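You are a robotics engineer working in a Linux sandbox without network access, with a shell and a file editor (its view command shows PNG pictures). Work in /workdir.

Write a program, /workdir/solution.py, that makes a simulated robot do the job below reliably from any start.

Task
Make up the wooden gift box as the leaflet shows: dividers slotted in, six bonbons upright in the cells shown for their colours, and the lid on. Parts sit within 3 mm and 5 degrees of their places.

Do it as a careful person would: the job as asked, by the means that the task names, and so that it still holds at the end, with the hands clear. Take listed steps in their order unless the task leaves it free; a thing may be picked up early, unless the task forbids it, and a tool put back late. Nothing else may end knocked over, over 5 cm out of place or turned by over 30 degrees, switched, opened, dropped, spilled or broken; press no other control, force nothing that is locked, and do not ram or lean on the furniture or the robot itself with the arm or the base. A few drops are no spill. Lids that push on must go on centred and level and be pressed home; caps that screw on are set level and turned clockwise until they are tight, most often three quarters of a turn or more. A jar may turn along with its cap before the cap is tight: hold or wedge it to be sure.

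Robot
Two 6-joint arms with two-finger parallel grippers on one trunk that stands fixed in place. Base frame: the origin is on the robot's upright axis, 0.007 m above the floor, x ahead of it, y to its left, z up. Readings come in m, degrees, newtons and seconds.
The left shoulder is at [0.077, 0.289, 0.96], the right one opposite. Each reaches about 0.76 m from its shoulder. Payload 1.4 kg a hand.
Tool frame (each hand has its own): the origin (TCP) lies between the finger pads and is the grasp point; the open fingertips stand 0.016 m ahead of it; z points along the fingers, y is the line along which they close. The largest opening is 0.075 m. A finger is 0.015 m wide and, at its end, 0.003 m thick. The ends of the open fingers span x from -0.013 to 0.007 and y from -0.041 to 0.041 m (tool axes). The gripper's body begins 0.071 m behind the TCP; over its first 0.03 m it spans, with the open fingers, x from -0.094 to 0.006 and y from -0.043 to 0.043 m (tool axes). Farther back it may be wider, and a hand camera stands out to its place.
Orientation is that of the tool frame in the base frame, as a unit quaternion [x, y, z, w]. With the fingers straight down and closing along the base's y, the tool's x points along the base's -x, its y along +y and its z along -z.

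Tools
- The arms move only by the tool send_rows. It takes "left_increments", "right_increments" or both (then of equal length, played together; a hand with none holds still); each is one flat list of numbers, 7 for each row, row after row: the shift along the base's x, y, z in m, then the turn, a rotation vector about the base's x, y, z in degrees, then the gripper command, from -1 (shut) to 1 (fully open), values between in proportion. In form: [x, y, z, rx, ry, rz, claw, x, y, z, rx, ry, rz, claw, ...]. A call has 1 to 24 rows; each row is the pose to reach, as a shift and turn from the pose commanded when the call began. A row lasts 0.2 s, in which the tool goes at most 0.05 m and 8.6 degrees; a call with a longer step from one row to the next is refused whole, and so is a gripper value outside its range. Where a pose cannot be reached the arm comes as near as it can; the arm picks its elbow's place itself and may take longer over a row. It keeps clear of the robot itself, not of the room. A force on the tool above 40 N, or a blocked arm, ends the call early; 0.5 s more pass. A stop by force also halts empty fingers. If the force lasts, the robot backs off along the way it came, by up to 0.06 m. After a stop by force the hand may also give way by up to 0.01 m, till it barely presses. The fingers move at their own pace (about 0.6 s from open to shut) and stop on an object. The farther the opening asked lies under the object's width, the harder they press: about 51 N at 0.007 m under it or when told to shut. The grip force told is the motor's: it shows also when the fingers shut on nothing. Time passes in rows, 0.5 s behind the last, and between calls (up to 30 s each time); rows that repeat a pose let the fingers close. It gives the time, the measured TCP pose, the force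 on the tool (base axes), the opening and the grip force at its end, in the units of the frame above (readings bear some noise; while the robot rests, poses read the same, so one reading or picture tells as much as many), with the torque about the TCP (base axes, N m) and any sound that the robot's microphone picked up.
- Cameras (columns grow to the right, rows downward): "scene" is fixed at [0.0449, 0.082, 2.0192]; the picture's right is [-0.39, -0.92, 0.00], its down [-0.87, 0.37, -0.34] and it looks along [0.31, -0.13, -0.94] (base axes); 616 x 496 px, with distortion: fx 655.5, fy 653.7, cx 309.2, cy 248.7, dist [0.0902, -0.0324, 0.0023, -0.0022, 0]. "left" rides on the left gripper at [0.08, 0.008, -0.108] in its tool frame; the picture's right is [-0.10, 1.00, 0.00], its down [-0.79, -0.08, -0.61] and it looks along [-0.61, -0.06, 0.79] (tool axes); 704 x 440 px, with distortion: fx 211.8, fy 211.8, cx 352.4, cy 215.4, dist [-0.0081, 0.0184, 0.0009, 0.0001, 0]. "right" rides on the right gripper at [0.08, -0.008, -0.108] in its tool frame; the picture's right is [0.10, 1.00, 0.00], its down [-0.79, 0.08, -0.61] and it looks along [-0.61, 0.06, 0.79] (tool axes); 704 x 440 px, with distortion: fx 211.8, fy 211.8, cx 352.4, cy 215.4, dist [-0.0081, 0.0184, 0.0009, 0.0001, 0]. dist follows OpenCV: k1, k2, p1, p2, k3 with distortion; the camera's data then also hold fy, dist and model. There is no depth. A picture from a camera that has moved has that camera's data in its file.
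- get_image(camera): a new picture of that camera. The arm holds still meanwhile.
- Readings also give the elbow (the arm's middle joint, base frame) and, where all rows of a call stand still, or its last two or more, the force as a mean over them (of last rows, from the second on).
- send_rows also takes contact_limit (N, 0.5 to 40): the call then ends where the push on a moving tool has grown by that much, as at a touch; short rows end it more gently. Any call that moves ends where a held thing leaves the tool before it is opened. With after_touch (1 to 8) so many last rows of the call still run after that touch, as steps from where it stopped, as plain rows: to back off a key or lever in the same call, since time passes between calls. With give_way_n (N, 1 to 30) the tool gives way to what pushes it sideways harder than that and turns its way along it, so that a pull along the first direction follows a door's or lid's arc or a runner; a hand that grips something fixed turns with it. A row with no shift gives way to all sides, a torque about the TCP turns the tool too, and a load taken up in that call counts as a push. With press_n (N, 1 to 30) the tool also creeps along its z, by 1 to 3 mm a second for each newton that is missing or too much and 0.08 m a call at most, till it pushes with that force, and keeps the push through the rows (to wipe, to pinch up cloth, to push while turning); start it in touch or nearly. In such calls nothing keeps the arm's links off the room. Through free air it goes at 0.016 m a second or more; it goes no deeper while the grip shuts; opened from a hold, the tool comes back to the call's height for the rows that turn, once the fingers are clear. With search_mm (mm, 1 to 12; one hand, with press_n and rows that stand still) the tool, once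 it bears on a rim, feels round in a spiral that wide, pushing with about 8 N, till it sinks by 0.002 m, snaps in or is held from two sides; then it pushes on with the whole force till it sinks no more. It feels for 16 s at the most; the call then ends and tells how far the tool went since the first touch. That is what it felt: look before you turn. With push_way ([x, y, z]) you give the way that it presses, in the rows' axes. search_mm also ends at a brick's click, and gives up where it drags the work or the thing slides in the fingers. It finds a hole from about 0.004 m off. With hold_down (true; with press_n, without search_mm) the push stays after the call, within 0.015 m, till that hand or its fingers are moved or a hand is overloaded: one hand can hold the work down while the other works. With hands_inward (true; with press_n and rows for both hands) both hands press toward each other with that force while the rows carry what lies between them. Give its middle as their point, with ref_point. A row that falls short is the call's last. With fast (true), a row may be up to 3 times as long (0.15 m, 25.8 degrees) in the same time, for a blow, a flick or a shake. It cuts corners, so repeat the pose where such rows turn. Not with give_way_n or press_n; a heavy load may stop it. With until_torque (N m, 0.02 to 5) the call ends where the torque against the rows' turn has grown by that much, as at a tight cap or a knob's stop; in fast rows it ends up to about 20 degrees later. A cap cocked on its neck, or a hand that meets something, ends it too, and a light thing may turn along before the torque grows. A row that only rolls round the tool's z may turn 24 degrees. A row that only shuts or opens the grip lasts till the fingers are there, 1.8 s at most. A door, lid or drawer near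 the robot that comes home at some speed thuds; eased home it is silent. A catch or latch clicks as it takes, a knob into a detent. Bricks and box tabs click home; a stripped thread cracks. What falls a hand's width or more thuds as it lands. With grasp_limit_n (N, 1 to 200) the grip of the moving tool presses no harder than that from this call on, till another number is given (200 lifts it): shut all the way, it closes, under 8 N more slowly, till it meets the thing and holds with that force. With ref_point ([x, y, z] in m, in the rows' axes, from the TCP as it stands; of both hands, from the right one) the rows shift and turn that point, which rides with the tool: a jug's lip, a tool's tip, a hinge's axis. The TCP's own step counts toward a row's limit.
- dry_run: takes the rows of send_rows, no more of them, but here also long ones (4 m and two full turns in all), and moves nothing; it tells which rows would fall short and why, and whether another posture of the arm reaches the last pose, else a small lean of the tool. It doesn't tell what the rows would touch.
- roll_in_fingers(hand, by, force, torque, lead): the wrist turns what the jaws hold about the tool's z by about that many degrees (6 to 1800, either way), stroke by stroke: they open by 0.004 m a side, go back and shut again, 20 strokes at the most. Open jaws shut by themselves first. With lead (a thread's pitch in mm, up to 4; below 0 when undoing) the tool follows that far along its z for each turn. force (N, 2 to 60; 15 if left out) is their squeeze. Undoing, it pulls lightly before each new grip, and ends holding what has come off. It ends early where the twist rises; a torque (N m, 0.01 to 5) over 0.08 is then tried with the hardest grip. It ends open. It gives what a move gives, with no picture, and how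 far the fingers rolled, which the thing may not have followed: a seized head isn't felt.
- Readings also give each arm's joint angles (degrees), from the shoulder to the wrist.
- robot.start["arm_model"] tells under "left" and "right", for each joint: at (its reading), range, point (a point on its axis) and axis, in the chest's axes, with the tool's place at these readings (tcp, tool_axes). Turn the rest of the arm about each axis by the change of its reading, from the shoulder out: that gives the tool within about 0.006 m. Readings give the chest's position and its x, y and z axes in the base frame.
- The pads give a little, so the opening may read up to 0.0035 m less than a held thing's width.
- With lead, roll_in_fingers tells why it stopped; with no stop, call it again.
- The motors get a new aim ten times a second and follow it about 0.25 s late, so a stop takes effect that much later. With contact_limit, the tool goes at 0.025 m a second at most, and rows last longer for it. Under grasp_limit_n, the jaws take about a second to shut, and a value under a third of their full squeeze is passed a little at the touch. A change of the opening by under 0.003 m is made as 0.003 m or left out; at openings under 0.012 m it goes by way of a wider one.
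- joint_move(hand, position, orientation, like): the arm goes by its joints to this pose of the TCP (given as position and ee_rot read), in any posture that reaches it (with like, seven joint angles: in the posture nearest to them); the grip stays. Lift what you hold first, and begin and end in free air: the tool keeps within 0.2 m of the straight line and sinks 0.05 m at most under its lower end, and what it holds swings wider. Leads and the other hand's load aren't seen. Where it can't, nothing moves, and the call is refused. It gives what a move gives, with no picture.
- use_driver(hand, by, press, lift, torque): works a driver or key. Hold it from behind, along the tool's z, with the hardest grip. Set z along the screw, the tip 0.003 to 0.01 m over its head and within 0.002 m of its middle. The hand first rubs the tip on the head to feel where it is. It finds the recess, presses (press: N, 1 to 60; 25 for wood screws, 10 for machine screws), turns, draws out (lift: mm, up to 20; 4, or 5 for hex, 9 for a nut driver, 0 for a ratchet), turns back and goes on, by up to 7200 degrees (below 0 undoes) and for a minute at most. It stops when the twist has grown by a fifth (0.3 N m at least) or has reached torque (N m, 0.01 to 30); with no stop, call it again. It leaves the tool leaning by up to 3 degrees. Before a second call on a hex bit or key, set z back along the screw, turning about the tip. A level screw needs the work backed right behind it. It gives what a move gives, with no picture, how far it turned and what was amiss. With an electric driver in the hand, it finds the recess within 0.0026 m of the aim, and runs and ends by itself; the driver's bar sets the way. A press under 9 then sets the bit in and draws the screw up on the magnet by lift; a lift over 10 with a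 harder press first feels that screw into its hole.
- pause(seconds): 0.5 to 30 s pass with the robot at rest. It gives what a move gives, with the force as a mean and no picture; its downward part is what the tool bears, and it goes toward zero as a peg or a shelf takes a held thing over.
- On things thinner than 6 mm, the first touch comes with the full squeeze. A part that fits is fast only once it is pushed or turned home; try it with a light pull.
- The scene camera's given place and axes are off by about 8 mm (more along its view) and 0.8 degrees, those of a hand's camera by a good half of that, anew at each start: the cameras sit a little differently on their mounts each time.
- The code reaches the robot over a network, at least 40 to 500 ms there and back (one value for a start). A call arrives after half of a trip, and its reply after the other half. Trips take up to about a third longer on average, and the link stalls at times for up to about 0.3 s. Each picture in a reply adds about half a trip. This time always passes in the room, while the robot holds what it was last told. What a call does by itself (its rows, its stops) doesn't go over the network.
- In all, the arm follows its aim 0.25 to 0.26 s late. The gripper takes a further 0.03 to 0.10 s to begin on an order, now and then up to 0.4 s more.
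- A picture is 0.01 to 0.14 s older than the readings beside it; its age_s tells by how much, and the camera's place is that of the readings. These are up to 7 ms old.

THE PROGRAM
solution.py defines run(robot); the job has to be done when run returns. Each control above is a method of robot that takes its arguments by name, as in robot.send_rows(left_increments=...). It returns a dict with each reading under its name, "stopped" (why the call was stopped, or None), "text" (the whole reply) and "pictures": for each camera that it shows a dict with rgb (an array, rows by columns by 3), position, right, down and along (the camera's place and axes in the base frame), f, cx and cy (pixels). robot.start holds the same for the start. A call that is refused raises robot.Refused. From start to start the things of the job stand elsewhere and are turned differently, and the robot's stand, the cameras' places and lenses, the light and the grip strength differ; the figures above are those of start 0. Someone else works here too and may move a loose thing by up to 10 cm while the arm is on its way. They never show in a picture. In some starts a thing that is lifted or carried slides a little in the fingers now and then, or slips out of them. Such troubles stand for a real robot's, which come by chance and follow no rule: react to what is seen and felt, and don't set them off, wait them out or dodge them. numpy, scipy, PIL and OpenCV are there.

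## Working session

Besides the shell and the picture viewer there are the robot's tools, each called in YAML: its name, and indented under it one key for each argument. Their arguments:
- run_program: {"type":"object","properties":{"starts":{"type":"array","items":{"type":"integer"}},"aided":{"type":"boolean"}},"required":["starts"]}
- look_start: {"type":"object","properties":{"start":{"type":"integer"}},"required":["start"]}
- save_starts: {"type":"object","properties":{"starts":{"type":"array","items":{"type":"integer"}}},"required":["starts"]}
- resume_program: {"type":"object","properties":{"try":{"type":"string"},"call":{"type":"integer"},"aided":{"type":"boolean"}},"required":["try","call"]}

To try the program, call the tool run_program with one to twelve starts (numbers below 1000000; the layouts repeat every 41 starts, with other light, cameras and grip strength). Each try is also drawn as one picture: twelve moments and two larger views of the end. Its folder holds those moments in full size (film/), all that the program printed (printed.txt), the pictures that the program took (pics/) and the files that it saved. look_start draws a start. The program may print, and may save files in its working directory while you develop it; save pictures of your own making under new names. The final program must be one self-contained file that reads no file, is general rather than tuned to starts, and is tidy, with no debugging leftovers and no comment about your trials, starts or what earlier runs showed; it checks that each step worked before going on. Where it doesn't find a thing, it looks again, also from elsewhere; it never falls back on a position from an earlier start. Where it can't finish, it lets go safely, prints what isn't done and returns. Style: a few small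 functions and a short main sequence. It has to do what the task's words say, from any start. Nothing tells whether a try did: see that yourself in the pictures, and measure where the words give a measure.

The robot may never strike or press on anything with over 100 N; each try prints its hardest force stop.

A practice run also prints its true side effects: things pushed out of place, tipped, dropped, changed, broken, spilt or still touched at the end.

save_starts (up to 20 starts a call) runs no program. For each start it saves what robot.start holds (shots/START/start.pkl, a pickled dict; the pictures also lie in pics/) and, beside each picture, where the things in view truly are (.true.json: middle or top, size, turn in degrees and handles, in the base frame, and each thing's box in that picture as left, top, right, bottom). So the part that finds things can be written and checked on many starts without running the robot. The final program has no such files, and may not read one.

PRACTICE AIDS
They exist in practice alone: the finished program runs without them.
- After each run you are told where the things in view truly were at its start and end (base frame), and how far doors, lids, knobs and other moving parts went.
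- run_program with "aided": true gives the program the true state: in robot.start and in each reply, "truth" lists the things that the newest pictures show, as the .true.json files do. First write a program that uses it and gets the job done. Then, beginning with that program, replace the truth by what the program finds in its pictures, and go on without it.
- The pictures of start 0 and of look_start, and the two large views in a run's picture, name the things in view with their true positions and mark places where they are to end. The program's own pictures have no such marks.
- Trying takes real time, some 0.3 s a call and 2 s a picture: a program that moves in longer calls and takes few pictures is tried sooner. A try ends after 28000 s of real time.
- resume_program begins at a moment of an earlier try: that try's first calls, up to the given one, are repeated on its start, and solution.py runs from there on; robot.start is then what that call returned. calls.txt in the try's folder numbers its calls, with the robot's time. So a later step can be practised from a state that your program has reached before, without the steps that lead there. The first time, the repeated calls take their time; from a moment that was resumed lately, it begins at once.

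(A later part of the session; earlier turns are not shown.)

```bash
cd /workdir && cat src/d_arm.py src/f_bench.py src/h_main.py
```

```text
# -------------------------------------------------------------------------------------- arms

DOWN = turn(y=180)
REACH = 510     # from the shoulder to the wrist's first joint
GENTLY = 1      # newtons of grip on a bonbon
FIRMLY = 4.2    # from a firmer grip the fingers spring far apart when they open
SNUG = 31.2     # the opening that just clears a bonbon


def hand_pose(x, y, z, yaw=0, tilt=0):
    """The tool pose whose fingertips reach down to this point, turned and leaning back."""
    height = z + 6 * abs(np.sin(np.radians(tilt)))
    return shift(x, y, height) @ turn(z=yaw) @ turn(y=-tilt) @ DOWN @ shift(z=-TIP)


def posture(side, tools):
    """A point on each of the arm's six joint axes, and those axes, at these tool poses."""
    x, z = tools[..., :3, 0], tools[..., :3, 2]
    wrist = tools[..., :3, 3] - 43.8 * x - 166.2 * z
    foot = np.broadcast_to([60.0, 300 * side, 960], wrist.shape)
    out = unit((wrist - foot) * [1, 1, 0])
    across = np.cross(UP, out)
    down = unit(z - dot(z, across) * across)
    shoulder, cuff = foot + 20 * out, wrist - 74 * down
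    way = unit(cuff - shoulder)
    span = dot(cuff - shoulder, way)
    ahead = np.minimum((span ** 2 + 264 ** 2 - 252.2 ** 2) / (2 * span), 264)
    elbow = shoulder + ahead * way + np.sqrt(264 ** 2 - ahead ** 2) * np.cross(way, across)
    return ([foot, shoulder, elbow, cuff, wrist, wrist],
            [np.cross(out, across), across, across, across, np.cross(down, across), z])


def slack(side, tools):
    """How far these tool poses lie inside the arm's limits, in mm or degrees."""
    (_, shoulder, elbow, cuff, _, _), (_, across, _, _, _, z) = posture(side, tools)
    down = unit(z - dot(z, across) * across)
    bend = np.arccos(np.clip(dot(unit(cuff - elbow), down), -1, 1))
    roll = np.arctan2(dot(tools[..., :3, 0], across), dot(tools[..., :3, 1], across))
    ahead, _, high = np.split(moved(tools, [(80, 0, -108)])[..., 0, :], 3, -1)
    off_body = np.maximum(ahead - 192, np.minimum(ahead - 140, high - 866))     # of the camera
    return np.concatenate([REACH - norm(cuff - shoulder, axis=-1, keepdims=True), off_body,
                           99 - np.degrees(bend), 112 - abs(np.degrees(roll))], -1).min(-1)


def within_reach(side, tools):
    """These tool poses, drawn in toward the shoulder where the arm is too short for them."""
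    (_, shoulder, _, cuff, _, _), _ = posture(side, tools)
    excess = np.maximum(norm(cuff - shoulder, axis=-1, keepdims=True) - REACH - 2, 0)
    return pose(excess * unit((shoulder - cuff) * [1, 1, 0])) @ tools


def skewing(side, tools, errors):
    """The motion of the tool that these errors of the joints' angles make."""
    motion = np.eye(4)
    for point, axis, error in zip(*posture(side, tools), errors):
        motion = motion @ displaced(np.concatenate([point, axis * error], -1)) @ pose(-point)
    return motion


def eased(count):
    return (1 - np.cos(np.linspace(0, np.pi, int(np.ceil(count * np.pi / 2)) + 2)[1:])) / 2


def straight(start, end, step):
    """Poses from start to end, setting off and arriving gently, at most `step` apart."""
    change = offsets_of(inv(start) @ end)
    shares = eased(max(norm(change[:3]) / step, norm(change[3:]) / min(step / 2, 7)))
    return list(start @ displaced(shares[:, None] * change))


def in_rows(start, path):
    """The path's poses, with more between any that lie too far apart for one row."""
    for end in path:
        change = offsets_of(inv(start) @ end)
        count = int(max(norm(change[:3]) / 49, norm(change[3:]) / 8.5)) + 1
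        yield from start @ displaced(np.linspace(0, change, count + 1)[1:])
        start = end


def swing(side, start, end):
    """Poses from start to end that turn the hand the way round that its wrist allows."""
    def values(tool):
        across = posture(side, tool)[1][1]
        facing = np.degrees(np.arctan2(-across[0], across[1]))
        yaw, *rest = Rotation.from_matrix((tool @ DOWN)[:3, :3]).as_euler("ZYX", degrees=True)
        return np.r_[tool[:3, 3], facing + wrapped(yaw - facing), rest]

    change = values(end) - values(start)
    rows = values(start) + eased(max(norm(change[:3]) / 40, abs(change[3:]).sum() / 7))[:, None] * change
    return list(pose(rows[:, :3], Rotation.from_euler("ZYX", rows[:, 3:], degrees=True).as_matrix()) @ DOWN)


class Hand:
    """One arm with its gripper and camera."""

    def __init__(self, robot, name, side):
        self.robot, self.name, self.side = robot, name, side
        self.errors, self.cast, self.claw, self.spread = np.zeros(6), 0, 1.0, 75
        self.held, self.hold, self.grasp, self.taken_at = None, None, np.eye(4), None
        self.note(robot.start)
        self.command, self.sag = self.reading, np.zeros(3)
        self.mount = inv(self.reading) @ camera_pose(robot.start["pictures"][name])

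    def note(self, reply):
        axes = Rotation.from_quat(reply[self.name + "_ee_rot"]).as_matrix()
        self.reading = pose(np.array(reply[self.name + "_position"]) * 1000, axes)
        self.opening = reply[self.name + "_gripper_width"] * 1000
        self.squeeze = reply[self.name + "_grip_force"]

    @property
    def tool(self):
        return skewing(self.side, self.reading, self.errors) @ self.reading

    def send(self, rows, **limits):
        try:
            reply = self.robot.send_rows(**{self.name + "_increments": np.ravel(rows).tolist()}, **limits)
        except self.robot.Refused as refusal:
            raise Trouble(f"the {self.name} arm refuses to move: {refusal}") from None
        self.note(reply)
        return reply

    def follow(self, path, **limits):
        """Take the tool through these poses, allowing for the joints' errors and their sag."""
        aims = path = np.array(path)
        for _ in range(4):
            aims = inv(skewing(self.side, aims, self.errors)) @ path
        aims = list(in_rows(self.command, within_reach(self.side, pose(-self.sag) @ aims)))
        for some in np.array_split(aims, (len(aims) + 23) // 24):
            turns = Rotation.from_matrix((some @ inv(self.command))[:, :3, :3]).as_rotvec(degrees=True)
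            rows = np.c_[(some - self.command)[:, :3, 3] / 1000, turns, [self.claw] * len(some)]
            reply = self.send(rows, **limits)
            self.command = self.reading
            if reply["stopped"]:
                raise Trouble(f"the {self.name} hand was stopped: {reply['stopped']}")
            if "out of reach" in reply["text"]:
                return
            self.command = some[-1]

    def allow_for_lag(self, share):
        self.sag += share * np.clip((self.reading - self.command)[:3, 3] - self.sag, -5, 5)

    def glide(self, *targets, step=10, sway=0, **limits):
        """Go straight from target to target, swaying this far to either side on the way."""
        stops = [self.tool, *targets]
        path = [tool for start, end in zip(stops, targets) for tool in straight(start, end, step)]
        path = [tool @ shift(y=sway * np.sin((len(path) - i) * np.pi / 4)) for i, tool in enumerate(path)]
        self.follow(path + stops[-1:], **limits)

    def settle(self, target):
        """Come down on the target from above: the joints' friction then acts alike each time."""
        self.glide(shift(z=7) @ target, target, step=3)
        self.allow_for_lag((0.8, 0.9, 0.55))

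    def press(self, force):
        """Push straight down with about this many newtons, and ease off again."""
        with suppress(Trouble):
            self.glide(shift(z=-20) @ self.tool, step=2, contact_limit=force)
        self.glide(shift(z=-2) @ self.tool)

    def travel(self, target, height):
        """Go to the target, with the tool no lower than this height on the way across."""
        for _ in range(3):
            start, end = (shift(z=max(0, height - p[2, 3])) @ p for p in (self.tool, target))
            self.follow(straight(self.tool, start, 15) + swing(self.side, start, end)
                        + straight(end, target, 15) + [target])
            if norm((self.tool - target)[:3, 3]) < 50:
                self.allow_for_lag(0.4)
                return
            to_easy_reach = unit([380, 200 * self.side] - self.tool[:2, 3])
            self.glide(shift(*30 * to_easy_reach) @ self.tool)
        raise Trouble(f"the {self.name} hand does not get where it should")

    def grip(self, opening, force=200):
        self.claw = min(opening / 37.5 - 1, 1.0)
        self.send([0, 0, 0, 0, 0, 0, self.claw] * 3, grasp_limit_n=force)

    def close_on(self, thing):
        self.grip(0, GENTLY if thing.soft else 200)

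    def release(self):
        """Open by the least step that the fingers make, and keep them firmly there."""
        for _ in range(3):
            wanted = self.opening + 2.8
            self.grip(wanted, GENTLY)
            if self.opening > wanted - 0.8:
                break
        self.grip(wanted)
        self.held = None

    def pinch(self):
        """Close on a bonbon from close by, and anew if the grip turns out rather firm."""
        for _ in range(5):
            self.grip(SNUG)
            self.grip(0, GENTLY)
            if self.squeeze < FIRMLY:
                break

    def is_gripping(self):
        return self.hold.least < self.opening < self.hold.width + 1.2

    def view(self, picture, reading):
        tool = skewing(self.side, reading, self.errors) @ reading
        return View(picture, tool @ self.mount, self.cast).without(tool, gripper_hulls(self.opening))

    def look(self):
        return self.view(self.robot.get_image(camera=self.name)["pictures"][self.name], self.reading)


# ------------------------------------------------------------------------------ the work place

# Where the left hand looks over the table from (x, y, z, yaw, tilt); the right one mirrors them.
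LOOKOUTS = [(320, 300, 930, -30, 5), (400, 200, 890, 25, 15), (440, 60, 890, -15, 20),
            (320, 40, 920, -45, 5), (290, 130, 920, 5, 0)]
PARKED = (300, 420, 930, 0, 5)
RESTING = (20, 20, 3, 0.7, 0.7, 10)


class Bench:
    """The hands, and what is known of the table and the things on it."""

    def __init__(self, robot, parts):
        self.hands = [Hand(robot, "left", 1), Hand(robot, "right", -1)]
        self.parts, self.table, self.mishaps = parts, 740.0, 0
        self.bonbons = [part for part in parts if part.round]
        self.top = self.bare = None     # maps of the table's top, and of where nothing stands on it
        self.box = Thing("box", BOX, [hold for y in (-46.9, 46.9)
                                      for hold in holds((0, y, RIM - 12), 0, 7, 20, range(0, 46, 5))])
        self.rack = Thing("rack", None)
        self.things = [self.box, self.rack] + parts
        for divider, slot in zip(parts, RACK_SLOTS):
            divider.place(slot, self.rack)
        self.shape_rack()

    def shape_rack(self):
        self.rack.shape = rack_shape([(p.shape, p.offset) for p in self.parts if p.home is self.rack])

    def go(self, hand, target, height=76):
        """Take the hand to the target above everything on the table, with the other one aside."""
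        for other in self.hands:
            if other is not hand and norm((other.tool - station(other, PARKED))[:3, 3]) > 40:
                other.travel(station(other, PARKED), self.table + 110)
        hand.travel(target, self.table + (90 if hand.held is self.box else height))

    def find(self, view, thing):
        """Note where the view shows the thing; tells whether it does."""
        if thing.home:
            if self.find(view, thing.home) and thing.home is self.rack:
                frame, _ = fit(view, thing.shape, thing.pose, (2, 0.3, 0.1, 6, 0.1, 0.3))
                thing.offset = thing.offset @ shift(x=(inv(thing.pose) @ frame)[0, 3])
            return not thing.home.lost
        frame = self.resting_pose(view, thing)
        thing.lost = frame is None
        if not thing.lost:
            turned, symmetry = heading(inv(frame) @ thing.pose), thing.shape.symmetry
            thing.place(frame @ turn(z=symmetry * round(turned / symmetry)))
        return not thing.lost

    def resting_pose(self, view, thing):
        """Where the view shows a loose thing, if it does; away from its last place it must match well."""
        if isinstance(thing.shape, TippedDome):
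            clearness, _, frame = match_tipped(view, [thing.shape], [thing.pose], 12)
            return frame if clearness > 0.45 else None
        height = thing.pose[2, 3] - self.table
        if abs(height) < 20:
            guesses = [shift(z=0 if thing.soft else np.clip(height, 0, 3) - height) @ levelled(thing.pose)]
        else:
            guesses = [thing.pose] if thing.shape is LID else []    # it may lie on the box
        frame, quality = best_match(view, thing.shape, guesses, RESTING)
        if quality < 0.8:
            guesses += sweep(view, thing.shape, self.table, self.top)
            frame, quality = best_match(view, thing.shape, guesses, RESTING)
        expected = quality > 0 and norm((frame - thing.pose)[:3, 3]) < 25
        return frame if quality > (0.6 if expected else 0.8) else None

    def green(self, view):
        """The map of where the view shows the bare table top."""
        return sample(view.colour("table"), view.pixels(np.eye(4), patches(self.table))) > 0.3

    def unobstructed(self, view, hand):
        """The hand's view, less what it holds and the near side of the table behind the robot's stand."""
        if hand.held:
            view = view.without(hand.tool @ hand.grasp, hand.held.shape.hulls)
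        if view.camera[0, 3] < 200:
            near = patches(self.table)[(self.green(view).sum(1) > 5).argmax(), 0, 0]
            view = view.without(shift(near, view.camera[1, 3], self.table),
                                [grid([-120, 0], range(-150, 151, 50), [0])])
        return view

    def inside(self, view, thing, frame):
        """The view of a thing at this pose in the box, less what stands before it."""
        eye, spot = view.eye(self.box.pose), (inv(self.box.pose) @ frame)[:3, 3]
        walls = [] if thing.shape is LID else list(BOX.blocks[:4])
        hulls = []
        if thing.soft:
            walls += [moved(part.seat, part.shape.blocks[0]) for part in self.parts[:3] if part.done]
            hulls += [moved(part.offset, part.shape.points) for part in self.bonbons
                      if part.home is self.box and norm(eye - part.offset[:3, 3]) < norm(eye - spot) - 10]
        for wall in walls:
            axis, middle = np.ptp(wall, axis=0).argmin(), wall.mean(0)
            if ((eye - middle) * np.sign(middle - spot))[axis] > -4:
                hulls.append(grid(*wall.T))
        return view.without(self.box.pose, hulls)


def aside_from(view, things):
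    """The view, less those of these things whose place is known."""
    for thing in things:
        if not thing.lost:
            view = view.without(thing.pose, thing.shape.hulls)
    return view


def station(hand, values):
    return hand_pose(*np.multiply(values, [1, hand.side, 1, hand.side, 1]))


def calibrate(bench, sightings):
    """Find the joints' errors that make all views agree, with things level and on one table."""
    if all(thing.round for _, thing, _, _ in sightings):
        raise Trouble("the box, the rack and the lid are nowhere to be seen")
    hands, things, readings, seen = map(np.array, zip(*sightings))
    flat = np.array([not thing.round for thing in things])

    def places(errors):
        frames = readings @ seen
        for hand, own in zip(bench.hands, errors.reshape(2, 6)):
            mine = hands == hand
            frames[mine] = skewing(hand.side, readings, own)[mine] @ frames[mine]
        return frames

    def disagreement(errors):
        frames = places(errors)
        apart = [frames[things == thing, :3, 3] - np.median(frames[things == thing, :3, 3], 0)
                 for thing in dict.fromkeys(things)]
        return np.r_[np.vstack(apart).ravel() / 2.5, np.degrees(frames[flat, :2, 2]).ravel() / 0.7,
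                     (frames[flat, 2, 3] - np.median(frames[flat, 2, 3])) / 2,
                     errors / np.tile([1, 1.5, 1.5, 3, 3, 3], 2)]

    errors = least_squares(disagreement, np.zeros(12), loss="soft_l1").x
    for hand, own in zip(bench.hands, errors.reshape(2, 6)):
        hand.errors = own
    frames = places(errors)
    bench.table = np.median(frames[flat, 2, 3])
    rays = (frames - readings @ [hand.mount for hand in hands])[:, :3, 3]
    frames[~flat, :3, 3] += (rays * (bench.table + DISH - frames[:, 2:3, 3]) / rays[:, 2:])[~flat]
    for thing in dict.fromkeys(things):
        own = frames[things == thing]
        thing.place(levelled(min(own, key=lambda frame: norm(own - frame, axis=(1, 2)).sum())))


def map_table(bench, shots):
    """Note where the shots show the table's top to be bare, and how far it extends."""
    bench.bare = np.any([bench.green(Hand.view(*shot)) for shot in shots], 0)
    outlines, _ = cv2.findContours(np.uint8(bench.bare), cv2.RETR_EXTERNAL, cv2.CHAIN_APPROX_SIMPLE)
    bench.top = cv2.fillConvexPoly(np.zeros(bench.bare.shape, np.uint8),
                                   cv2.convexHull(max(outlines, key=cv2.contourArea)), 1)


def sightings_in(bench, shots):
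    """What these shots show: the hand, the thing, the hand's reading and the thing's pose from there."""
    for hand, picture, reading in shots:
        view = hand.view(picture, reading)
        for thing in [thing for thing in bench.things if not thing.home]:
            freedom = (20, 20, 12, 0.1, 0.1, 0.1) if thing.round else (20, 20, 12, 4, 4, 10)
            guesses = [thing.pose] * (not thing.lost) + sweep(view, thing.shape, bench.table, bench.top)
            frame, quality = best_match(view, thing.shape, guesses, freedom)
            if quality > (0.85 if thing.round else 0.75):
                yield hand, thing, reading, hand.mount @ inv(view.camera) @ frame


def survey(bench):
    """Look over the table with both hands: find the things, the bare top and the arms' errors."""
    shots = []
    for hand in bench.hands:
        for lookout in LOOKOUTS:
            bench.go(hand, station(hand, lookout))
            shots.append((hand, hand.look().picture, hand.reading))
        pictures = [picture for owner, picture, _ in shots if owner is hand]
        hand.mount, hand.cast = find_mount(pictures, hand.mount, hand.opening), table_tone(pictures)
    map_table(bench, shots)
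    for _ in range(2):      # once the errors are roughly known, more is found in the same pictures
        calibrate(bench, list(sightings_in(bench, shots)))
        map_table(bench, shots)


def looks_around(bench, near):
    """Views from one lookout after another, first with the hand that is nearer to this place."""
    for hand in sorted(bench.hands, key=lambda hand: norm((hand.tool - near)[:3, 3])):
        for lookout in [] if hand.held else LOOKOUTS[::-1]:
            bench.go(hand, station(hand, lookout))
            yield hand.look()


def locate(bench, thing):
    """Look for the thing if it is not where it was last seen."""
    thing = thing.home or thing
    if thing.lost and not any(bench.find(view, thing) for view in looks_around(bench, thing.pose)):
        raise Impossible(f"the {thing.name} is nowhere to be seen")

# --------------------------------------------------------------------------------------- job

LEAFLET = (("green", "brown", "pink"),
           ("orange", "white", "purple"))


def dividers():
    middle = holds((0, 0, 8.5), 0, 3, 18, range(-10, 41, 5))
    beside_notch = [hold for tilt in range(0, 41, 5) for hold in holds((11 + tilt / 7, 0, 8.5), 0, 3, 20, [tilt])]
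    yield Thing("long divider", divider_shape(LONG), middle, shift(z=FLOOR), insert_long, check_divider)
    for x in (-CELL_X / 2, CELL_X / 2):
        yield Thing("short divider", divider_shape(SHORT), beside_notch, shift(x, 0, FLOOR) @ turn(z=90),
                    insert_short, check_divider)


def bonbons():
    upright = [hold for roll, tilt in product((-8, 0, 8), range(10, 41, 5))
               for hold in holds((0, 0, 11.8 - tilt / 16), 0, 28.4, 13, [tilt], roll=roll)]
    any_way = [hold for roll, yaw in product((-8, 0, 8), range(0, 360, 30))
               for hold in holds((0, 0, 9), yaw, 31, 13, range(10, 41, 10),
                                 {180: 0, 90: 1, 270: 1, 0: 3}.get(yaw, 5), roll, least=21)]
    for y, row in zip((CELL_Y, -CELL_Y), LEAFLET):
        for x, colour in zip((CELL_X, 0, -CELL_X), row):
            yield Thing(colour + " bonbon", Dome(colour), upright, shift(x, y, FLOOR),
                        insert_bonbon, check_bonbon, Thing("tipped bonbon", None, any_way))


def box_lid():
    by_handle = holds((0, 0, 16), 0, 13.2, 20, range(10, 41, 5))
    by_handle += holds((0, 0, 16), 90, 47.2, 20, range(10, 46, 5), cost=1)
    return Thing("lid", LID, by_handle, shift(z=RIM - PLUG), insert_lid, check_lid)


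def run(robot):
    contents, lid = [*dividers(), *bonbons()], box_lid()
    bench = Bench(robot, contents + [lid])
    try:
        persist(survey, bench)
        persist(make_room, bench)
        fill(bench, contents)
        install(bench, lid)
        print("Done. Seen off their places by:", ", ".join(f"{p.name} {p.error:.1f}" for p in bench.parts))
    except (Trouble, Impossible) as reason:
        print(f"Stopping, as {reason}. Not in place:", ", ".join(p.name for p in bench.parts if not p.done))
    stand_clear(bench)
```

View /workdir/tmp/a.png

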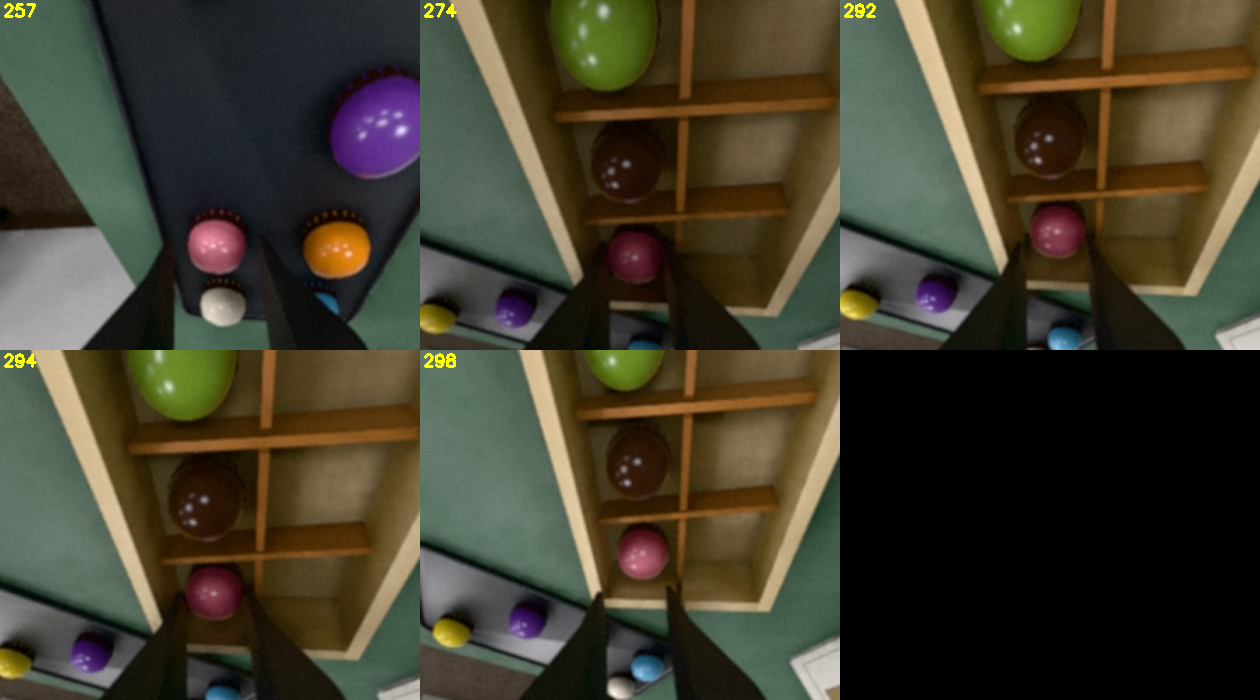

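```bash
cd /workdir && cat src/a_geom.py src/b_shapes.py
```

```text
"""Make up the bonbon gift box: dividers in, six bonbons in their cells, lid on.

Lengths are in mm, angles in degrees, and a pose is a 4 x 4 matrix. The arms' readings are too
rough for these fits, so each part is steered by the hand's camera: the outlines of the part, of
the box and of the fingers are fitted to its pictures.
"""
from collections import namedtuple
from contextlib import suppress
from copy import copy
from functools import cached_property, partial
from itertools import product
from operator import itemgetter

import cv2
import numpy as np
from numpy.linalg import inv, norm
from scipy.optimize import least_squares
from scipy.spatial.transform import Rotation


class Trouble(Exception):
    """A step did not go as planned, but may be tried again."""


class Impossible(Exception):
    """The job cannot be finished."""


# ------------------------------------------------------------------------------------- poses

UP = np.array([0.0, 0, 1])


def pose(position, axes=np.eye(3)):
    position = np.asarray(position, float)
    result = np.zeros(position.shape[:-1] + (4, 4))
    result[..., :3, :3], result[..., :3, 3], result[..., 3, 3] = axes, position, 1
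    return result


def displaced(offsets):
    """The poses for rows of three shifts and a rotation vector."""
    offsets = np.array(offsets, float)
    return pose(offsets[..., :3], Rotation.from_rotvec(offsets[..., 3:], degrees=True).as_matrix())


def offsets_of(frame):
    return np.r_[frame[:3, 3], Rotation.from_matrix(frame[:3, :3]).as_rotvec(degrees=True)]


def shift(x=0, y=0, z=0):
    return pose([x, y, z])


def turn(x=0, y=0, z=0, about=(0, 0, 0)):
    return displaced([*about, x, y, z]) @ pose(-np.array(about))


def moved(frames, points):
    return np.asarray(points, float) @ frames[..., :3, :3].swapaxes(-1, -2) + frames[..., None, :3, 3]


def heading(frame):
    return np.degrees(np.arctan2(-frame[0, 1], frame[1, 1]))


def lean(frame):
    return np.degrees(np.arccos(np.clip(frame[2, 2], -1, 1)))


def levelled(frame):
    return pose(frame[:3, 3]) @ turn(z=heading(frame))


def grounded(frame, points):
    return shift(z=-moved(frame, points)[:, 2].min()) @ frame


def facing_axes(eye):
    """Two directions across the line of sight, and the one toward the eye."""
    return np.vstack([np.linalg.svd([eye])[2][1:], unit(eye)])


def wrapped(angle):
    return (angle + 180) % 360 - 180


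def dot(a, b):
    return (a * b).sum(-1, keepdims=True)


def unit(vectors):
    return vectors / (norm(vectors, axis=-1, keepdims=True) + 1e-9)


def grid(*ranges):
    return np.stack(np.meshgrid(*ranges, indexing="ij"), -1).reshape(-1, len(ranges)).astype(float)


# ------------------------------------------------------------------------------------ shapes

# Brightness, red over green and green over blue (logarithms, less those of the green table
# top), each with its tolerance.
COLOURS = {
    "table": ((0.0, 0.0, 0.0), (0.8, 0.16, 0.15)),
    "wood": ((0.55, 0.40, 0.24), (1.0, 0.16, 0.34)),
    "slat": ((0.0, 0.68, 0.58), (0.9, 0.20, 0.60)),
    "ribbon": ((-0.1, 1.45, 0.25), (0.8, 0.50, 0.50)),
    "brown": ((-0.93, 0.78, 0.22), (0.9, 0.40, 0.52)),
    "cup": ((-0.65, 0.63, 0.2), (0.8, 0.33, 0.42)),
    "green": ((0.0, 0.02, 0.90), (0.9, 0.17, 0.52)),
    "orange": ((0.25, 0.73, 1.10), (0.85, 0.20, 0.55)),
    "pink": ((0.15, 0.78, -0.27), (0.9, 0.35, 0.22)),
    "purple": ((-0.6, 0.88, -1.13), (1.0, 0.58, 0.68)),
    "white": ((0.5, 0.28, -0.06), (0.75, 0.12, 0.12)),
}
RIM, FLOOR = 40.0, 5.0              # heights in the box
CELL_X, CELL_Y = 44.4, 22.45        # middle of a corner cell
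LONG, SHORT, SLAT = 67.5, 42.9, 18.0    # half lengths and height of the dividers
PLUG, LID_TOP = 6.5, 12.5           # heights on the lid
TIP = 16.0                          # from the tool's origin to the fingertips
RACK_TOP, DISH = 17.8, 3.0          # heights of the rack and of the dish's floor
RACK_SLOTS = [shift(x, 0, 12) @ turn(z=90) for x in (-40, 0, 40)]


def ring(x, y, z):
    corners = [(-x, -y, z), (x, -y, z), (x, y, z), (-x, y, z)]
    return [(corners[i - 1], corners[i]) for i in range(4)]


def cuboid(x, y, low, high):
    posts = [((a, b, low), (a, b, high)) for a in (-x, x) for b in (-y, y)]
    return ring(x, y, low) + ring(x, y, high) + posts


def along(edges, step=2.5, least=4):
    """Points spread over the edges, and the direction of the edge at each."""
    points, ways = [], []
    for start, end in np.array(edges, float):
        count = max(least, int(norm(end - start) / step))
        points.append(np.linspace(start, end, count + 2)[1:-1])
        ways.append(np.tile((end - start) / norm(end - start), (count, 1)))
    return np.vstack(points), np.vstack(ways)


def dots(edges):
    return along(edges, step=16, least=3)[0]


class Solid:
    """A thing made of blocks: its edges, and the spots that show (+) or lack (-) a colour.

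    Its frame lies in the middle of its underside, x along its length and z up.
    """

    def __init__(self, blocks, edges, spots, symmetry=180):
        self.blocks, self.edges = np.array(blocks, float), np.array(edges, float)
        self.spots, self.symmetry = spots, symmetry
        self.points, self.ways = along(edges)
        self.hulls = [grid(*block.T) for block in self.blocks]

    def hides(self, points, eye):
        """Which of the points lie behind this thing, as seen from the eye."""
        rays = (eye - points)[:, None] + 1e-9
        low = (self.blocks.min(1) + 0.1 - points[:, None]) / rays
        high = (self.blocks.max(1) - 0.1 - points[:, None]) / rays
        enters, leaves = np.minimum(low, high).max(2), np.maximum(low, high).min(2)
        return (np.maximum(enters, 0) < leaves).any(1)

    def outline(self, eye):
        shown = ~self.hides(self.points, eye)
        return self.points[shown], self.ways[shown]


def circle(radius, height, count):
    angles = np.linspace(0, 2 * np.pi, count, endpoint=False)
    return np.c_[radius * np.cos(angles), radius * np.sin(angles), [height] * count]


def silhouette(points, eye):
    """The corners of the outline that these points have, as seen from the eye."""
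    rays = (points - eye) @ facing_axes(eye).T
    return points[cv2.convexHull(np.float32(rays[:, :2] / rays[:, 2:]), returnPoints=False).ravel()]


class Dome:
    """A bonbon: a flattened ball in a brown paper cup, which only a brown one is not told from."""

    symmetry = 1

    def __init__(self, colour):
        girth = 13.97 if colour == "brown" else 14.12    # a dark one looks slimmer
        middle = 13.2 if colour == "brown" else 14.8
        profile = [(girth * np.cos(a), middle + 10.3 * np.sin(a)) for a in np.linspace(0, 1.5, 12)]
        profile += [(girth + 0.25, 8.1)] + [(13.4, -1.4)] * (colour == "brown")
        self.points = np.vstack([circle(radius, height, 48) for radius, height in profile])
        self.hulls = [np.vstack([self.points, circle(13.6, 0, 24)])]
        self.spots = [(colour, np.vstack([circle(11, 14, 12), circle(4, 14, 4)]), 1),
                      (colour, circle(22, 14, 12), -1)]
        self.ways_to_lie = [TippedDome(colour, tilt) for tilt in (0, 88, 111, 146, 180)]

    def outline(self, eye):
        corners = silhouette(self.points, eye)
        following = np.roll(corners, 1, 0)
        matt = (corners[:, 2] < 20) | (unit(eye)[2] > 0.75)     # seen from low down, its top gleams
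        return (corners + following)[matt] / 2, unit(following - corners)[matt]


class TippedDome:
    """A bonbon whose top has tipped over toward x by this angle."""

    symmetry = 360

    def __init__(self, colour, tilt):
        profile = [(14.3, -2.5), (13.8, -12)]
        profile += [(13.6 * np.cos(a), 0.9 + 10.4 * np.sin(a)) for a in np.linspace(0, 1.5, 10)]
        points = np.vstack([circle(radius, height, 36) for radius, height in profile])
        self.body = grounded(turn(y=tilt), points)
        self.colour, self.tilt, self.points = colour, tilt, moved(self.body, points)
        self.hulls, self.spots = [self.points], self.spots_from(UP)

    def spots_from(self, eye):
        across = np.vstack([circle(r, np.sqrt(13 ** 2 - r ** 2), 2 * r) for r in (2, 5, 8, 10)])
        face, around = (self.body[:3, 3] + spots @ facing_axes(eye) for spots in (across, circle(19, 0, 16)))
        height = moved(inv(self.body), face)[:, 2]
        dome, cup = face[height > -1.5], face[height < -3.5]
        paper = ("brown", cup, len(cup)) if self.colour == "brown" else ("cup", cup, len(cup) / 2)
        return [spot for spot in ((self.colour, dome, len(dome)), paper, (self.colour, around, -15)) if spot[2]]

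    def outline(self, eye):
        corners = silhouette(self.points, eye)
        points, ways = along(list(zip(corners, np.roll(corners, 1, 0))), least=1)
        rim = self.points[:0 if self.colour == "brown" else 36]
        outward = unit(rim - self.body[:3, 3])
        shown = dot(outward, unit(eye - rim))[:, 0] > 0.2
        return np.vstack([points, rim[shown]]), np.vstack([ways, np.cross(outward, self.body[:3, 2])[shown]])


def box_shape():
    walls = [[(-72, s * 43.4, 0), (72, s * 50.4, RIM)] for s in (-1, 1)]
    walls += [[(s * 64.8, -50.4, 0), (s * 72, 50.4, RIM)] for s in (-1, 1)]
    grooves = [((s * 64.8, y, RIM), (s * 72, y, RIM)) for s in (-1, 1) for y in (-3.7, 3.7)]
    spots = [("wood", dots(ring(68.4, 46.9, RIM)), 1),
             ("wood", dots(ring(78, 56, RIM) + ring(78, 56, 0)), -1),
             ("ribbon", grid([-8, 8], [-35, -20, 20, 35], [RIM]), -0.5)]
    return Solid(walls + [[(-72, -50.4, 0), (72, 50.4, FLOOR)]],
                 cuboid(72, 50.4, 0.5, RIM) + ring(64.8, 43.4, RIM) + grooves, spots)


def lid_shape():
    blocks = [[(-72, -50.4, PLUG), (72, 50.4, LID_TOP)], [(-23.6, -6.6, LID_TOP), (23.6, 6.6, 28)]]
    ribbon = [((x, -50.4, LID_TOP), (x, 50.4, LID_TOP)) for x in (-17.9, 17.9)]
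    spots = [("wood", grid([-66, -48, -30, 30, 48, 66], [-45, -22, 22, 45], [LID_TOP]), 1),
             ("ribbon", grid([-9, 9], [-45, -30, 30, 45], [LID_TOP]), 1),
             ("wood", dots(ring(80, 58, LID_TOP)), -1)]
    return Solid(blocks, cuboid(72, 50.4, PLUG, LID_TOP) + cuboid(23.6, 6.6, LID_TOP, 28) + ribbon,
                 spots)


def divider_shape(half):
    spots = [("slat", dots([((-half, 0, z), (half, 0, z)) for z in (12, 17)]), 1),
             ("slat", dots(ring(half + 10, 12, 12)), -1)]
    return Solid([[(-half, -1.5, 0), (half, 1.5, SLAT)]], cuboid(half, 1.5, 0, SLAT), spots)


def rack_shape(dividers):
    """The rack with these (shape, pose) dividers. Once it is touched they may lean in their slots."""
    blocks, edges = [[(-55, -25, 0), (55, 25, RACK_TOP)]], cuboid(55, 25, 0.3, RACK_TOP)
    edges += [moved(slot, [(-25, side, 5.8), (25, side, 5.8)])
              for slot in RACK_SLOTS[:3 - len(dividers)] for side in (-1.9, 1.9)]
    spots = [("table", dots(ring(66, 36, 9)), 0.4), ("table", dots(ring(50, 20, RACK_TOP)), -0.7)]
    for shape, slot in dividers:
        blocks.append(moved(slot, shape.blocks[0]))
        edges += [moved(slot, edge) for edge in shape.edges[:4 if len(dividers) < 3 else None]]
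    if dividers:
        spots[:0] = [("slat", np.vstack([moved(slot, shape.spots[i][1]) for shape, slot in dividers]), weight)
                     for i, weight in enumerate((1, -0.5))]
    return Solid(blocks, edges, spots, symmetry=360)


def finger_corners(opening, side):
    """The corners of a finger's outline in the tool frame: down its back, up its outer side."""
    corners = np.array([(-33.7, 0.9, -16.1), (-6.7, 0, TIP), (6, 0, TIP), (6, 2.7, TIP),
                        (6.2, 7.4, -11.3), (6.1, 15.7, -31.1)])
    return (corners + [0, opening / 2, 0]) * [1, side, 1]


def finger_edges(opening):
    chains = [finger_corners(opening, side)[::side] for side in (-1, 1)]
    return [edge for chain in chains for edge in zip(chain, chain[1:])]


def gripper_hulls(opening):
    """What the gripper hides from its camera, as convex pieces in the tool frame."""
    hulls = [grid([-94, 6], [-52, 52], [-71, -88]), grid([-60, 6], [-60, 60], [-59, -71])]
    for side in (-1, 1):
        corners = finger_corners(max(opening, 0), side)
        root = np.array([(-68, 0, -60), (6, 0, -60), (6, 26, -48), (6, 27, -66)]) + [0, opening / 2, 0]
        hulls += [corners[:5], np.vstack([corners[[0, 2, 4, 5]], root * [1, side, 1]])]
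    return hulls


BOX, LID = box_shape(), lid_shape()
```

```bash
cd /workdir && cat src/c_vision.py; cat dev/tail.py | head -150; cat dev/mk.sh
```

```text
# ------------------------------------------------------------------------------------ seeing

PATCH = 5


def camera_pose(picture):
    axes = np.c_[picture["right"], picture["down"], picture["along"]]
    return pose(np.array(picture["position"]) * 1000, Rotation.from_matrix(axes).as_matrix())


def blurred(image, sigma):
    return cv2.GaussianBlur(image, (0, 0), sigma)


def sample(image, pixels, method=cv2.INTER_LINEAR):
    """The image's values at these places; zero outside it."""
    flat = pixels.reshape(-1, pixels.shape[-2], 2).astype(np.float32)
    parts = [cv2.remap(image, flat[i:i + 30000], None, method) for i in range(0, len(flat), 30000)]
    return np.concatenate(parts).reshape(pixels.shape[:-1] + image.shape[2:])


def tones_of(rgb, blur=1):
    red, green, blue = cv2.split(np.log(blurred(np.float32(rgb), blur) + 12))
    return np.dstack([(red + green) / 2, red - green, green - blue])


def table_tone(pictures):
    """How this camera shows the green table top; other colours are measured against it."""
    some = np.vstack([tones_of(picture["rgb"])[::3, ::3].reshape(-1, 3) for picture in pictures])
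    some = some[(some[:, 0] > 3.7) & (some[:, 2] > -0.1) & (some[:, 2] < 0.5)]
    return np.median(some[some[:, 1] < np.percentile(some[:, 1], 4) + 0.14], 0)


class View:
    """A picture, the pose of its camera, and which of its pixels nothing known covers."""

    def __init__(self, picture, camera, cast=0):
        self.picture, self.camera, self.cast = picture, camera, cast
        self.rgb = picture["rgb"].astype(np.float32)
        red, green, blue = cv2.split(self.rgb + 12)
        self.layers = np.dstack([self.rgb, 50 * np.log(2 * red / (green + blue))])
        self.clear = np.zeros(self.rgb.shape[:2], np.float32)
        self.clear[4:-4, 4:-4] = 1
        self.colour_maps = {}

    def pixels(self, frames, points):
        seen = moved(inv(self.camera) @ frames, points)
        depth = np.maximum(seen[..., 2], 1)
        x, y = np.clip(seen[..., 0] / depth, -4, 4), np.clip(seen[..., 1] / depth, -4, 4)
        lens, r = self.picture, x * x + y * y
        k1, k2, p1, p2, k3 = lens.get("dist", np.zeros(5))
        within = np.minimum(r, 4)
        gain = 1 + within * (k1 + within * (k2 + within * k3))
        u = x * gain + 2 * p1 * x * y + p2 * (r + 2 * x * x)
        v = y * gain + 2 * p2 * x * y + p1 * (r + 2 * y * y)
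        return np.stack([u * lens["f"] + lens["cx"], v * lens.get("fy", lens["f"]) + lens["cy"]], -1)

    def eye(self, frame):
        return (inv(frame) @ self.camera)[:3, 3]

    def without(self, frame, hulls):
        """This view, less what these convex pieces of a thing at that pose hide."""
        view = copy(self)
        view.clear, view.colour_maps = self.clear.copy(), {}
        for points in hulls:
            polygon = cv2.convexHull(self.pixels(frame, points).round().astype(np.int32))
            cv2.fillConvexPoly(view.clear, polygon, 0)
            cv2.polylines(view.clear, [polygon], True, 0, 4)
        return view

    def shows(self, pixels):
        return sample(self.clear, pixels) > 0.9

    @cached_property
    def tones(self):
        return np.minimum(tones_of(self.rgb) - self.cast, np.float32([9, 1.5, 1.2]))

    def colour(self, name):
        """From 1 where a pixel has this colour to -1 where it has not; 0 where it is covered."""
        if name not in self.colour_maps:
            middle, spread = np.float32(COLOURS[name])
            distance = (((self.tones - middle) / spread) ** 2).sum(2)
            self.colour_maps[name] = (2 / (1 + distance ** 3) - 1) * self.clear
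        return self.colour_maps[name]

    @cached_property
    def edges(self):
        """Strength and direction of the picture's edges, the latter by twice its angle."""
        tones = tones_of(self.rgb, 0.8) * np.float32([1, 2.5, 1.2])
        dx, dy = cv2.Sobel(tones, -1, 1, 0), cv2.Sobel(tones, -1, 0, 1)
        return np.dstack([dot(dx, dx) - dot(dy, dy), 2 * dot(dx, dy)]) / (dot(dx, dx) + dot(dy, dy) + 0.3)

    def edge_field(self, blur):
        return blurred(self.edges * self.clear[..., None], blur)

    def project(self, shape, frame):
        """The shape's visible outline: points, their pixels, and the normals in the picture."""
        points, ways = shape.outline(self.eye(frame))
        pixels = self.pixels(frame, points)
        run = self.pixels(frame, points + ways) - pixels
        normals = run[:, ::-1] * [1, -1] / (norm(run, axis=1, keepdims=True) + 1e-9)
        shown = self.shows(pixels)
        if shown.sum() < max(12, len(shown) / 6):
            raise Trouble("too little of it is in view")
        return points[shown], pixels[shown], normals[shown]

    def edges_near(self, pixels, normals, reach):
        """How far along each normal the likeliest edge lies, and how strong it is."""
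        steps = np.arange(-reach - 1.5, reach + 1.6, 0.5)
        lines = pixels[:, None] + steps[:, None] * normals[:, None]
        beside = (normals[:, ::-1] * [1, -1])[:, None]
        profile = sum(sample(self.layers, lines + k * beside, cv2.INTER_CUBIC) for k in (-1, 0, 1)) / 3
        slope = norm(profile[:, 2:] - profile[:, :-2], axis=2)
        before, here, after, steps = slope[:, :-2], slope[:, 1:-1], slope[:, 2:], steps[2:-2]
        peaks = here * ((here >= before) & (here > after) & self.shows(lines[:, 2:-2]))
        best = np.arange(len(peaks)), (peaks * np.exp(-(steps / reach) ** 2)).argmax(1)
        bend = np.minimum(before[best] - 2 * here[best] + after[best], -1e-3)
        return steps[best[1]] + np.clip((before[best] - after[best]) / bend, -1, 1) / 4, peaks[best]


def colour_score(view, spots, frames):
    """How well the colours suit a shape's spots at each of these poses, from -1 to 1."""
    total = sum(weight * sample(view.colour(colour), view.pixels(frames, points)).mean(-1)
                for colour, points, weight in spots)
    return total / sum(abs(weight) for _, _, weight in spots)


def edge_score(view, field, shape, frames):
    """How well the edges follow the shape's outline at each of these neighbouring poses."""
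    points, _, normals = view.project(shape, frames[len(frames) // 2])
    x, y = normals.T
    return (sample(field, view.pixels(frames, points)) * np.c_[x * x - y * y, 2 * x * y]).sum(2).mean(1)


def colour_share(view, shape, frame):
    """The share of the shape's visible surface that has its main colour."""
    colour, points, _ = shape.spots[0]
    pixels = view.pixels(frame, points)
    return (sample(view.colour(colour), pixels) > 0).sum() / max(view.shows(pixels).sum(), 1)


def fit(view, shape, guess, freedom, reaches=(5, 3, 2, 1.5), pivot=np.eye(4)):
    """Pull the shape's outline onto the picture's edges: its pose and the share that matches.

    The freedom tells how far it may lie from the guess, along and about the pivot's axes.
    """
    def frames(offsets):
        return guess @ pivot @ displaced(offsets) @ inv(pivot)

    offsets, stiffness = np.zeros(6), 1 / np.square(freedom, dtype=float)
    for reach in reaches:
        points, pixels, normals = view.project(shape, frames(offsets))
        gaps, strength = view.edges_near(pixels, normals, reach)
        nudged = view.pixels(frames(offsets + 0.01 * np.eye(6)), points)
        slopes = ((nudged - pixels) * normals).sum(2).T / 0.01
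        trust, step = np.clip((strength - 4) / 25, 0, 1), np.zeros(6)
        for scale in (reach / 2, reach / 3, reach / 4, reach / 5):
            weights = trust / (1 + ((gaps - slopes @ step) / scale) ** 2) * 4
            step = np.linalg.solve(slopes.T * weights @ slopes + np.diag(stiffness),
                                   slopes.T * weights @ gaps - stiffness * offsets)
        offsets += step
    rarity = ((normals @ normals.T) ** 8).sum(1) ** -0.5     # lest long parallel edges decide alone
    return frames(offsets), np.average((abs(gaps - slopes @ step) < 0.7) & (strength > 6), weights=rarity)


def home_in(view, shape, guess):
    """The pose near the guess that colours and edges support best, found on ever finer grids."""
    for step, count in ((6, 4), (2, 2)):
        eye = view.eye(guess)
        pixel = norm(eye) / view.picture["f"]
        across = np.arange(-count, count + 1) * step * min(pixel, 1.0)
        turns = np.arange(-2, 3) * step / 2 if shape.symmetry > 1 else [0]
        offsets = grid(across, across, np.array([-1, 0, 1]) * step * 0.008, [0], [0], turns)
        offsets[:, :3] = offsets[:, :3] * [1, 1, 0] + offsets[:, 2:3] * eye
        frames, field = guess @ displaced(offsets), view.edge_field(step / 2 / max(pixel, 1))
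        scores = 2 * edge_score(view, field, shape, frames) + colour_score(view, shape.spots, frames)
        guess = frames[scores.argmax()]
    return guess


def match_tipped(view, shapes, guesses, reach):
    """Which of these shapes of a bonbon is seen within reach of a guess: how clearly, the shape, its pose."""
    def best(shape, guess, reach, step, depths=(0,)):
        across, eye = np.arange(-reach, reach + 0.1, step), view.eye(guess)
        frames = guess @ pose(grid(across, across, depths) @ facing_axes(eye))
        try:
            scores = edge_score(view, field, shape, frames)
        except Trouble:
            return 0, shape, guess
        scores += 0.4 * colour_score(view, shape.spots_from(eye), frames)
        return scores.max(), shape, frames[scores.argmax()]

    field = view.edge_field(0.7)
    rough = [max((best(shape, guess, reach, 1.2) for guess in guesses), key=itemgetter(0)) for shape in shapes]
    return max((best(shape, frame, 0.6, 0.6, range(-4, 5, 2)) for _, shape, frame in rough), key=itemgetter(0))


def patches(height):
    """The middles of the squares in which the table is mapped."""
    return grid(np.arange(150, 800, PATCH), np.arange(-450, 550, PATCH), [height]).reshape(650 // PATCH, -1, 3)


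def sweep(view, shape, height, area):
    """The likeliest poses of the shape anywhere in this area of the table."""
    colour, points, _ = shape.spots[0]
    pixels = view.pixels(shift(z=points[:, 2].mean()), patches(height))
    hits = np.uint8(sample(cv2.dilate(view.colour(colour), np.ones((3, 3))), pixels) > 0)
    size = 2 * int(norm(points[:, :2], axis=1).min() / PATCH) + 1
    places = patches(height)[cv2.dilate(hits, np.ones((size, size))) & area > 0]
    if not len(places):
        return []
    frames = np.concatenate([pose(places) @ turn(z=angle) for angle in range(0, shape.symmetry, 10)])
    scores = np.concatenate([colour_score(view, shape.spots, frames[i:i + 4000])
                             for i in range(0, len(frames), 4000)])
    found = []
    while len(found) < 3 and scores.max() > 0.25:
        found.append(frames[scores.argmax()])
        apart = norm(frames[:, :2, 3] - found[-1][:2, 3], axis=1)
        scores[(apart < 20) & (frames[:, :3, 0] @ found[-1][:3, 0] > 0.8)] = -1
    return found


def best_match(view, shape, guesses, freedom):
    """The best pose that any of the guesses leads to and its quality; no pose if none is sound."""
    solid = isinstance(shape, Solid)

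    def starts(guess):
        yield guess
        yield home_in(view, shape, guess)
        if solid and best is not None:      # one side of a wall is like the other
            yield from guess @ pose(circle(4, 0, 8))
            ways = np.array([(1, 0, 0), (0, 1, 0), unit(view.eye(best))])
            yield from levelled(best) @ pose(np.vstack([np.zeros(3), 7 * ways, -7 * ways]))

    best, best_quality, best_score = None, 0, -np.inf
    for guess in guesses:
        with suppress(Trouble):
            for start in starts(guess):
                frame, quality = fit(view, shape, start, freedom)
                rise, slope = frame[2, 3] - guess[2, 3], lean(inv(guess) @ frame)
                score = quality - solid * (0.03 * (rise / freedom[2]) ** 2 + 0.01 * (slope / freedom[3]) ** 2)
                sound = quality > 0.55 and abs(rise) < 3 * freedom[2] + 0.02 * norm(view.eye(guess))
                sound &= slope < 4 + 2 * freedom[3]
                sound &= colour_share(view, shape, frame) > 0.4 or quality > 0.8 and solid
                if sound and score > best_score + 0.02:
                    best, best_quality, best_score = frame, quality, score
                if best_score > 0.96:
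                    return best, best_quality
    return best, best_quality


def find_mount(pictures, listed, opening):
    """Where the camera truly sits on its hand, from the dark fingers in its pictures."""
    view = View({**pictures[0], "rgb": np.max([p["rgb"] for p in pictures], 0)}, listed)
    fingers = Solid([[(0, 0, 90), (1, 1, 91)]], finger_edges(opening), [])
    fingers.points, fingers.ways = along(fingers.edges, least=10)
    points, _, normals = view.project(fingers, np.eye(4))
    frames = pose(grid(*[np.arange(-13.5, 14, 1.5)] * 3))
    pixels, light = view.pixels(frames, points), np.log(blurred(view.rgb[..., 1], 1) + 10)
    contrast = sample(light, pixels + 2 * normals) - sample(light, pixels - 2 * normals)
    guess = frames[np.minimum(contrast, 0.6).mean(1).argmax()]
    tool, quality = fit(view, fingers, guess, (5, 5, 5, 0.3, 0.3, 0.3), (3, 2, 1.5))
    if quality < 0.7:
        raise Trouble("a hand's camera does not show its fingers clearly")
    return inv(tool) @ listed




# ---- development only
import pickle as _pk, traceback as _tb, time as _time
np.set_printoptions(precision=1, suppress=True, linewidth=200)
REPLAY = False; _print = print; _out = []
def print(*a):
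    _out.append(' '.join(str(x) for x in a))
    if REPLAY: _print(_out[-1])
    else: open('out.txt', 'a').write(_out[-1] + '\n')
class _Rec:
    def __init__(s, r): s.r = r; s.start = r.start; s.Refused = r.Refused; s.log = []; s.n = 0; s.truth = {}; s.t = 0
    def _do(s, name, kw):
        o = getattr(s.r, name)(**kw); s.n += 1
        c = dict(o)
        if c.get('pictures'): c['pictures'] = {k: {a: b for a, b in p.items() if a != 'rgb'} for k, p in c['pictures'].items()}
        s.log.append((name, kw, c)); s.t = o.get('t', s.t)
        if name == 'get_image': s.truth = o.get('truth', [])
        else:
            s.last = o; t = o['text']
            if o['stopped'] or 'reach' in t or 'sound' in t or 'heard' in t or 'thud' in t or 'click' in t: print('   #%d TEXT' % s.n, [l for l in t.split('\n') if not l.startswith(('left_', 'right_', 'chest', 't:'))])
        return o
    def send_rows(s, **kw): return s._do('send_rows', kw)
    def get_image(s, **kw): return s._do('get_image', kw)
    def pause(s, **kw): return s._do('pause', kw)
_run = run
def run(robot):
    global REC
    REC = _Rec(robot); t0 = _time.process_time()
    try: _run(REC)
    except Exception: print(_tb.format_exc())
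    print('END calls', REC.n, 'pics', sum(l[0] == 'get_image' for l in REC.log), 't', REC.t, 'cpu %.0f' % (_time.process_time() - t0))
    _print('\n'.join(l[-160:] for l in _out if l[:1] != ' ')[-120:])
    if not REPLAY: _pk.dump((robot.start, REC.log), open('log.pkl', 'wb'))
def _tp(t): return pose(np.array(t['centre']) * 1e3) @ turn(z=t['yaw'])
def _true(name, near):
    c = [t for t in REC.truth if name in t['name'] and (name != 'box' or t['name'] == 'wooden gift box')]
    return min(c, key=lambda t: norm(_tp(t)[:3, 3] - near[:3, 3])) if c else None
def _wrap(name, before=None, after=None):
    if name not in globals(): return
    f = globals()[name]
    def g(*a, **k):
        if before: before(*a, **k)
        r = f(*a, **k)
        if after: after(r, *a, **k)
        return r
    globals()[name] = g
_Q = {}
def _inbox(bench, thing, frame, seat=None):
    b, p = _true('box', bench.box.pose), _true(thing.name, frame)
    if not (b and p): return ''
    B = _tp(b) @ shift(z=-20); B = B @ turn(z=180 * round(heading(inv(B) @ bench.box.pose) / 180))
    h = 12.5 if thing.soft else 14 if thing.name == 'lid' else 9
    return 'T%s %s' % (moved(inv(B @ (_Q['seat'] if seat is None else seat)), [_tp(p)[:3, 3]])[0] - [0, 0, h], p['tilt'])
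def _obs(r, bench, hand, goal, *a, **k):
    f = hand.tool @ hand.grasp
    q = lambda t: '%.2f' % max([x[1] for x in _Q.get(id(t.shape), [(0, 0)])])
    F = np.array(REC.last[hand.name + '_wrist_force']).round().astype(int)
    if hand.held and goal is bench.box:
        print('  #%d' % REC.n, offsets_of(inv(goal.pose @ _Q['seat']) @ f), _inbox(bench, hand.held, f), 'q', q(goal), q(hand.held), 'slid', offsets_of(inv(hand.hold.spot) @ hand.hold.tool @ hand.grasp @ hand.hold.spot)[[0, 2, 4]], 'F%d' % F[2], 'w%.1f' % hand.opening)
    else: print('  #%d' % REC.n, goal.name, offsets_of(inv(goal.pose @ _Q['facing']) @ f), 'q', q(goal), 'F', F, 'z %.1f' % (goal.pose[2, 3] - bench.table))
def _pick(bench, thing, plan):
    _Q.update(facing=plan.facing, hold=plan.hold.tool, seat=thing.seat @ plan.way)
    print(' PICK #%d' % REC.n, thing.name, plan.hand.name, 'at', thing.pose[:3, 3], 'tilt %.0f yaw %.0f' % (np.degrees(np.arcsin(plan.hold.tool[0, 2])), heading(thing.pose @ plan.facing @ plan.hold.tool)), 'to yaw %.0f' % heading(bench.box.pose @ _Q['seat'] @ plan.hold.tool), 'roll %.0f' % np.degrees(plan.hold.tool[2, 1]))
def _fit(r, view, shape, *a, **k):
    if _Q.get('view') is not view.picture:
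        for key in [key for key in _Q if isinstance(key, int)]: del _Q[key]
    _Q['view'] = view.picture; _Q.setdefault(id(shape), []).append(r)
    if REPLAY and (not KEEP or view.picture['n'] in KEEP): FITS.setdefault(view.picture['n'], [view]).append((shape, *r))
FITS = {}; KEEP = set()
_wrap('observe', after=_obs); _wrap('pick', before=_pick); _wrap('fit', after=_fit)
_wrap('carry', before=lambda b, t, p: print(' CARRY', t.name, offsets_of(t.pose)[[0, 1, 5]].astype(int), offsets_of(p)[[0, 1, 5]].astype(int)))
_wrap('survey', after=lambda r, b, *a: print(' SURVEY #%d table %.1f' % (REC.n, b.table), [h.errors for h in b.hands], 'missing', [p.name for p in b.parts if p.lost]))
def _bp(plan, bench, thing, seat): _Q.update(seat=thing.seat @ plan.way)
_wrap('best_plan', after=_bp); _wrap('back_off', before=lambda *a: print(' BACK #%d' % REC.n))
def _seat(r, b, p):
    S = p.seat @ p.plan.way; f, q = max(_Q.get(id(p.shape), [(p.pose, 0)]), key=lambda x: x[1])
    print(' SEAT #%d' % REC.n, p.name, '%.1f' % r, offsets_of(inv(b.box.pose @ S) @ f)[:2 if p.round else 6], _inbox(b, p, p.pose, S), '%.2f' % q)
_wrap('misfit', after=_seat)
def _seek(r, b, p, near, *a):
    t = _true(p.name, near)
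    print(' SEEK #%d' % REC.n, p.name[:2], near[:2, 3].astype(int), r and (r.name[:2], offsets_of(r.pose)[[0, 1, 5]].astype(int).tolist(), 'boxed' * bool(r.home)), _Q.get('mt'), t and ('T', [round(c * 1e3) for c in t['centre']], t['tilt']))
_wrap('seek', after=_seek); _wrap('match_tipped', after=lambda r, v, *a: (_fit((r[2], r[0]), v, r[1]), _Q.update(mt='%.2f t%d' % (r[0], r[1].tilt))))
_wrap('square_up', after=lambda r, b, h: print(' SQUARED #%d' % REC.n, offsets_of(h.hold.tool @ h.grasp)))
cd /workdir; cat src/*.py $1 dev/tail.py > solution.py; python3 -c "import solution"
```

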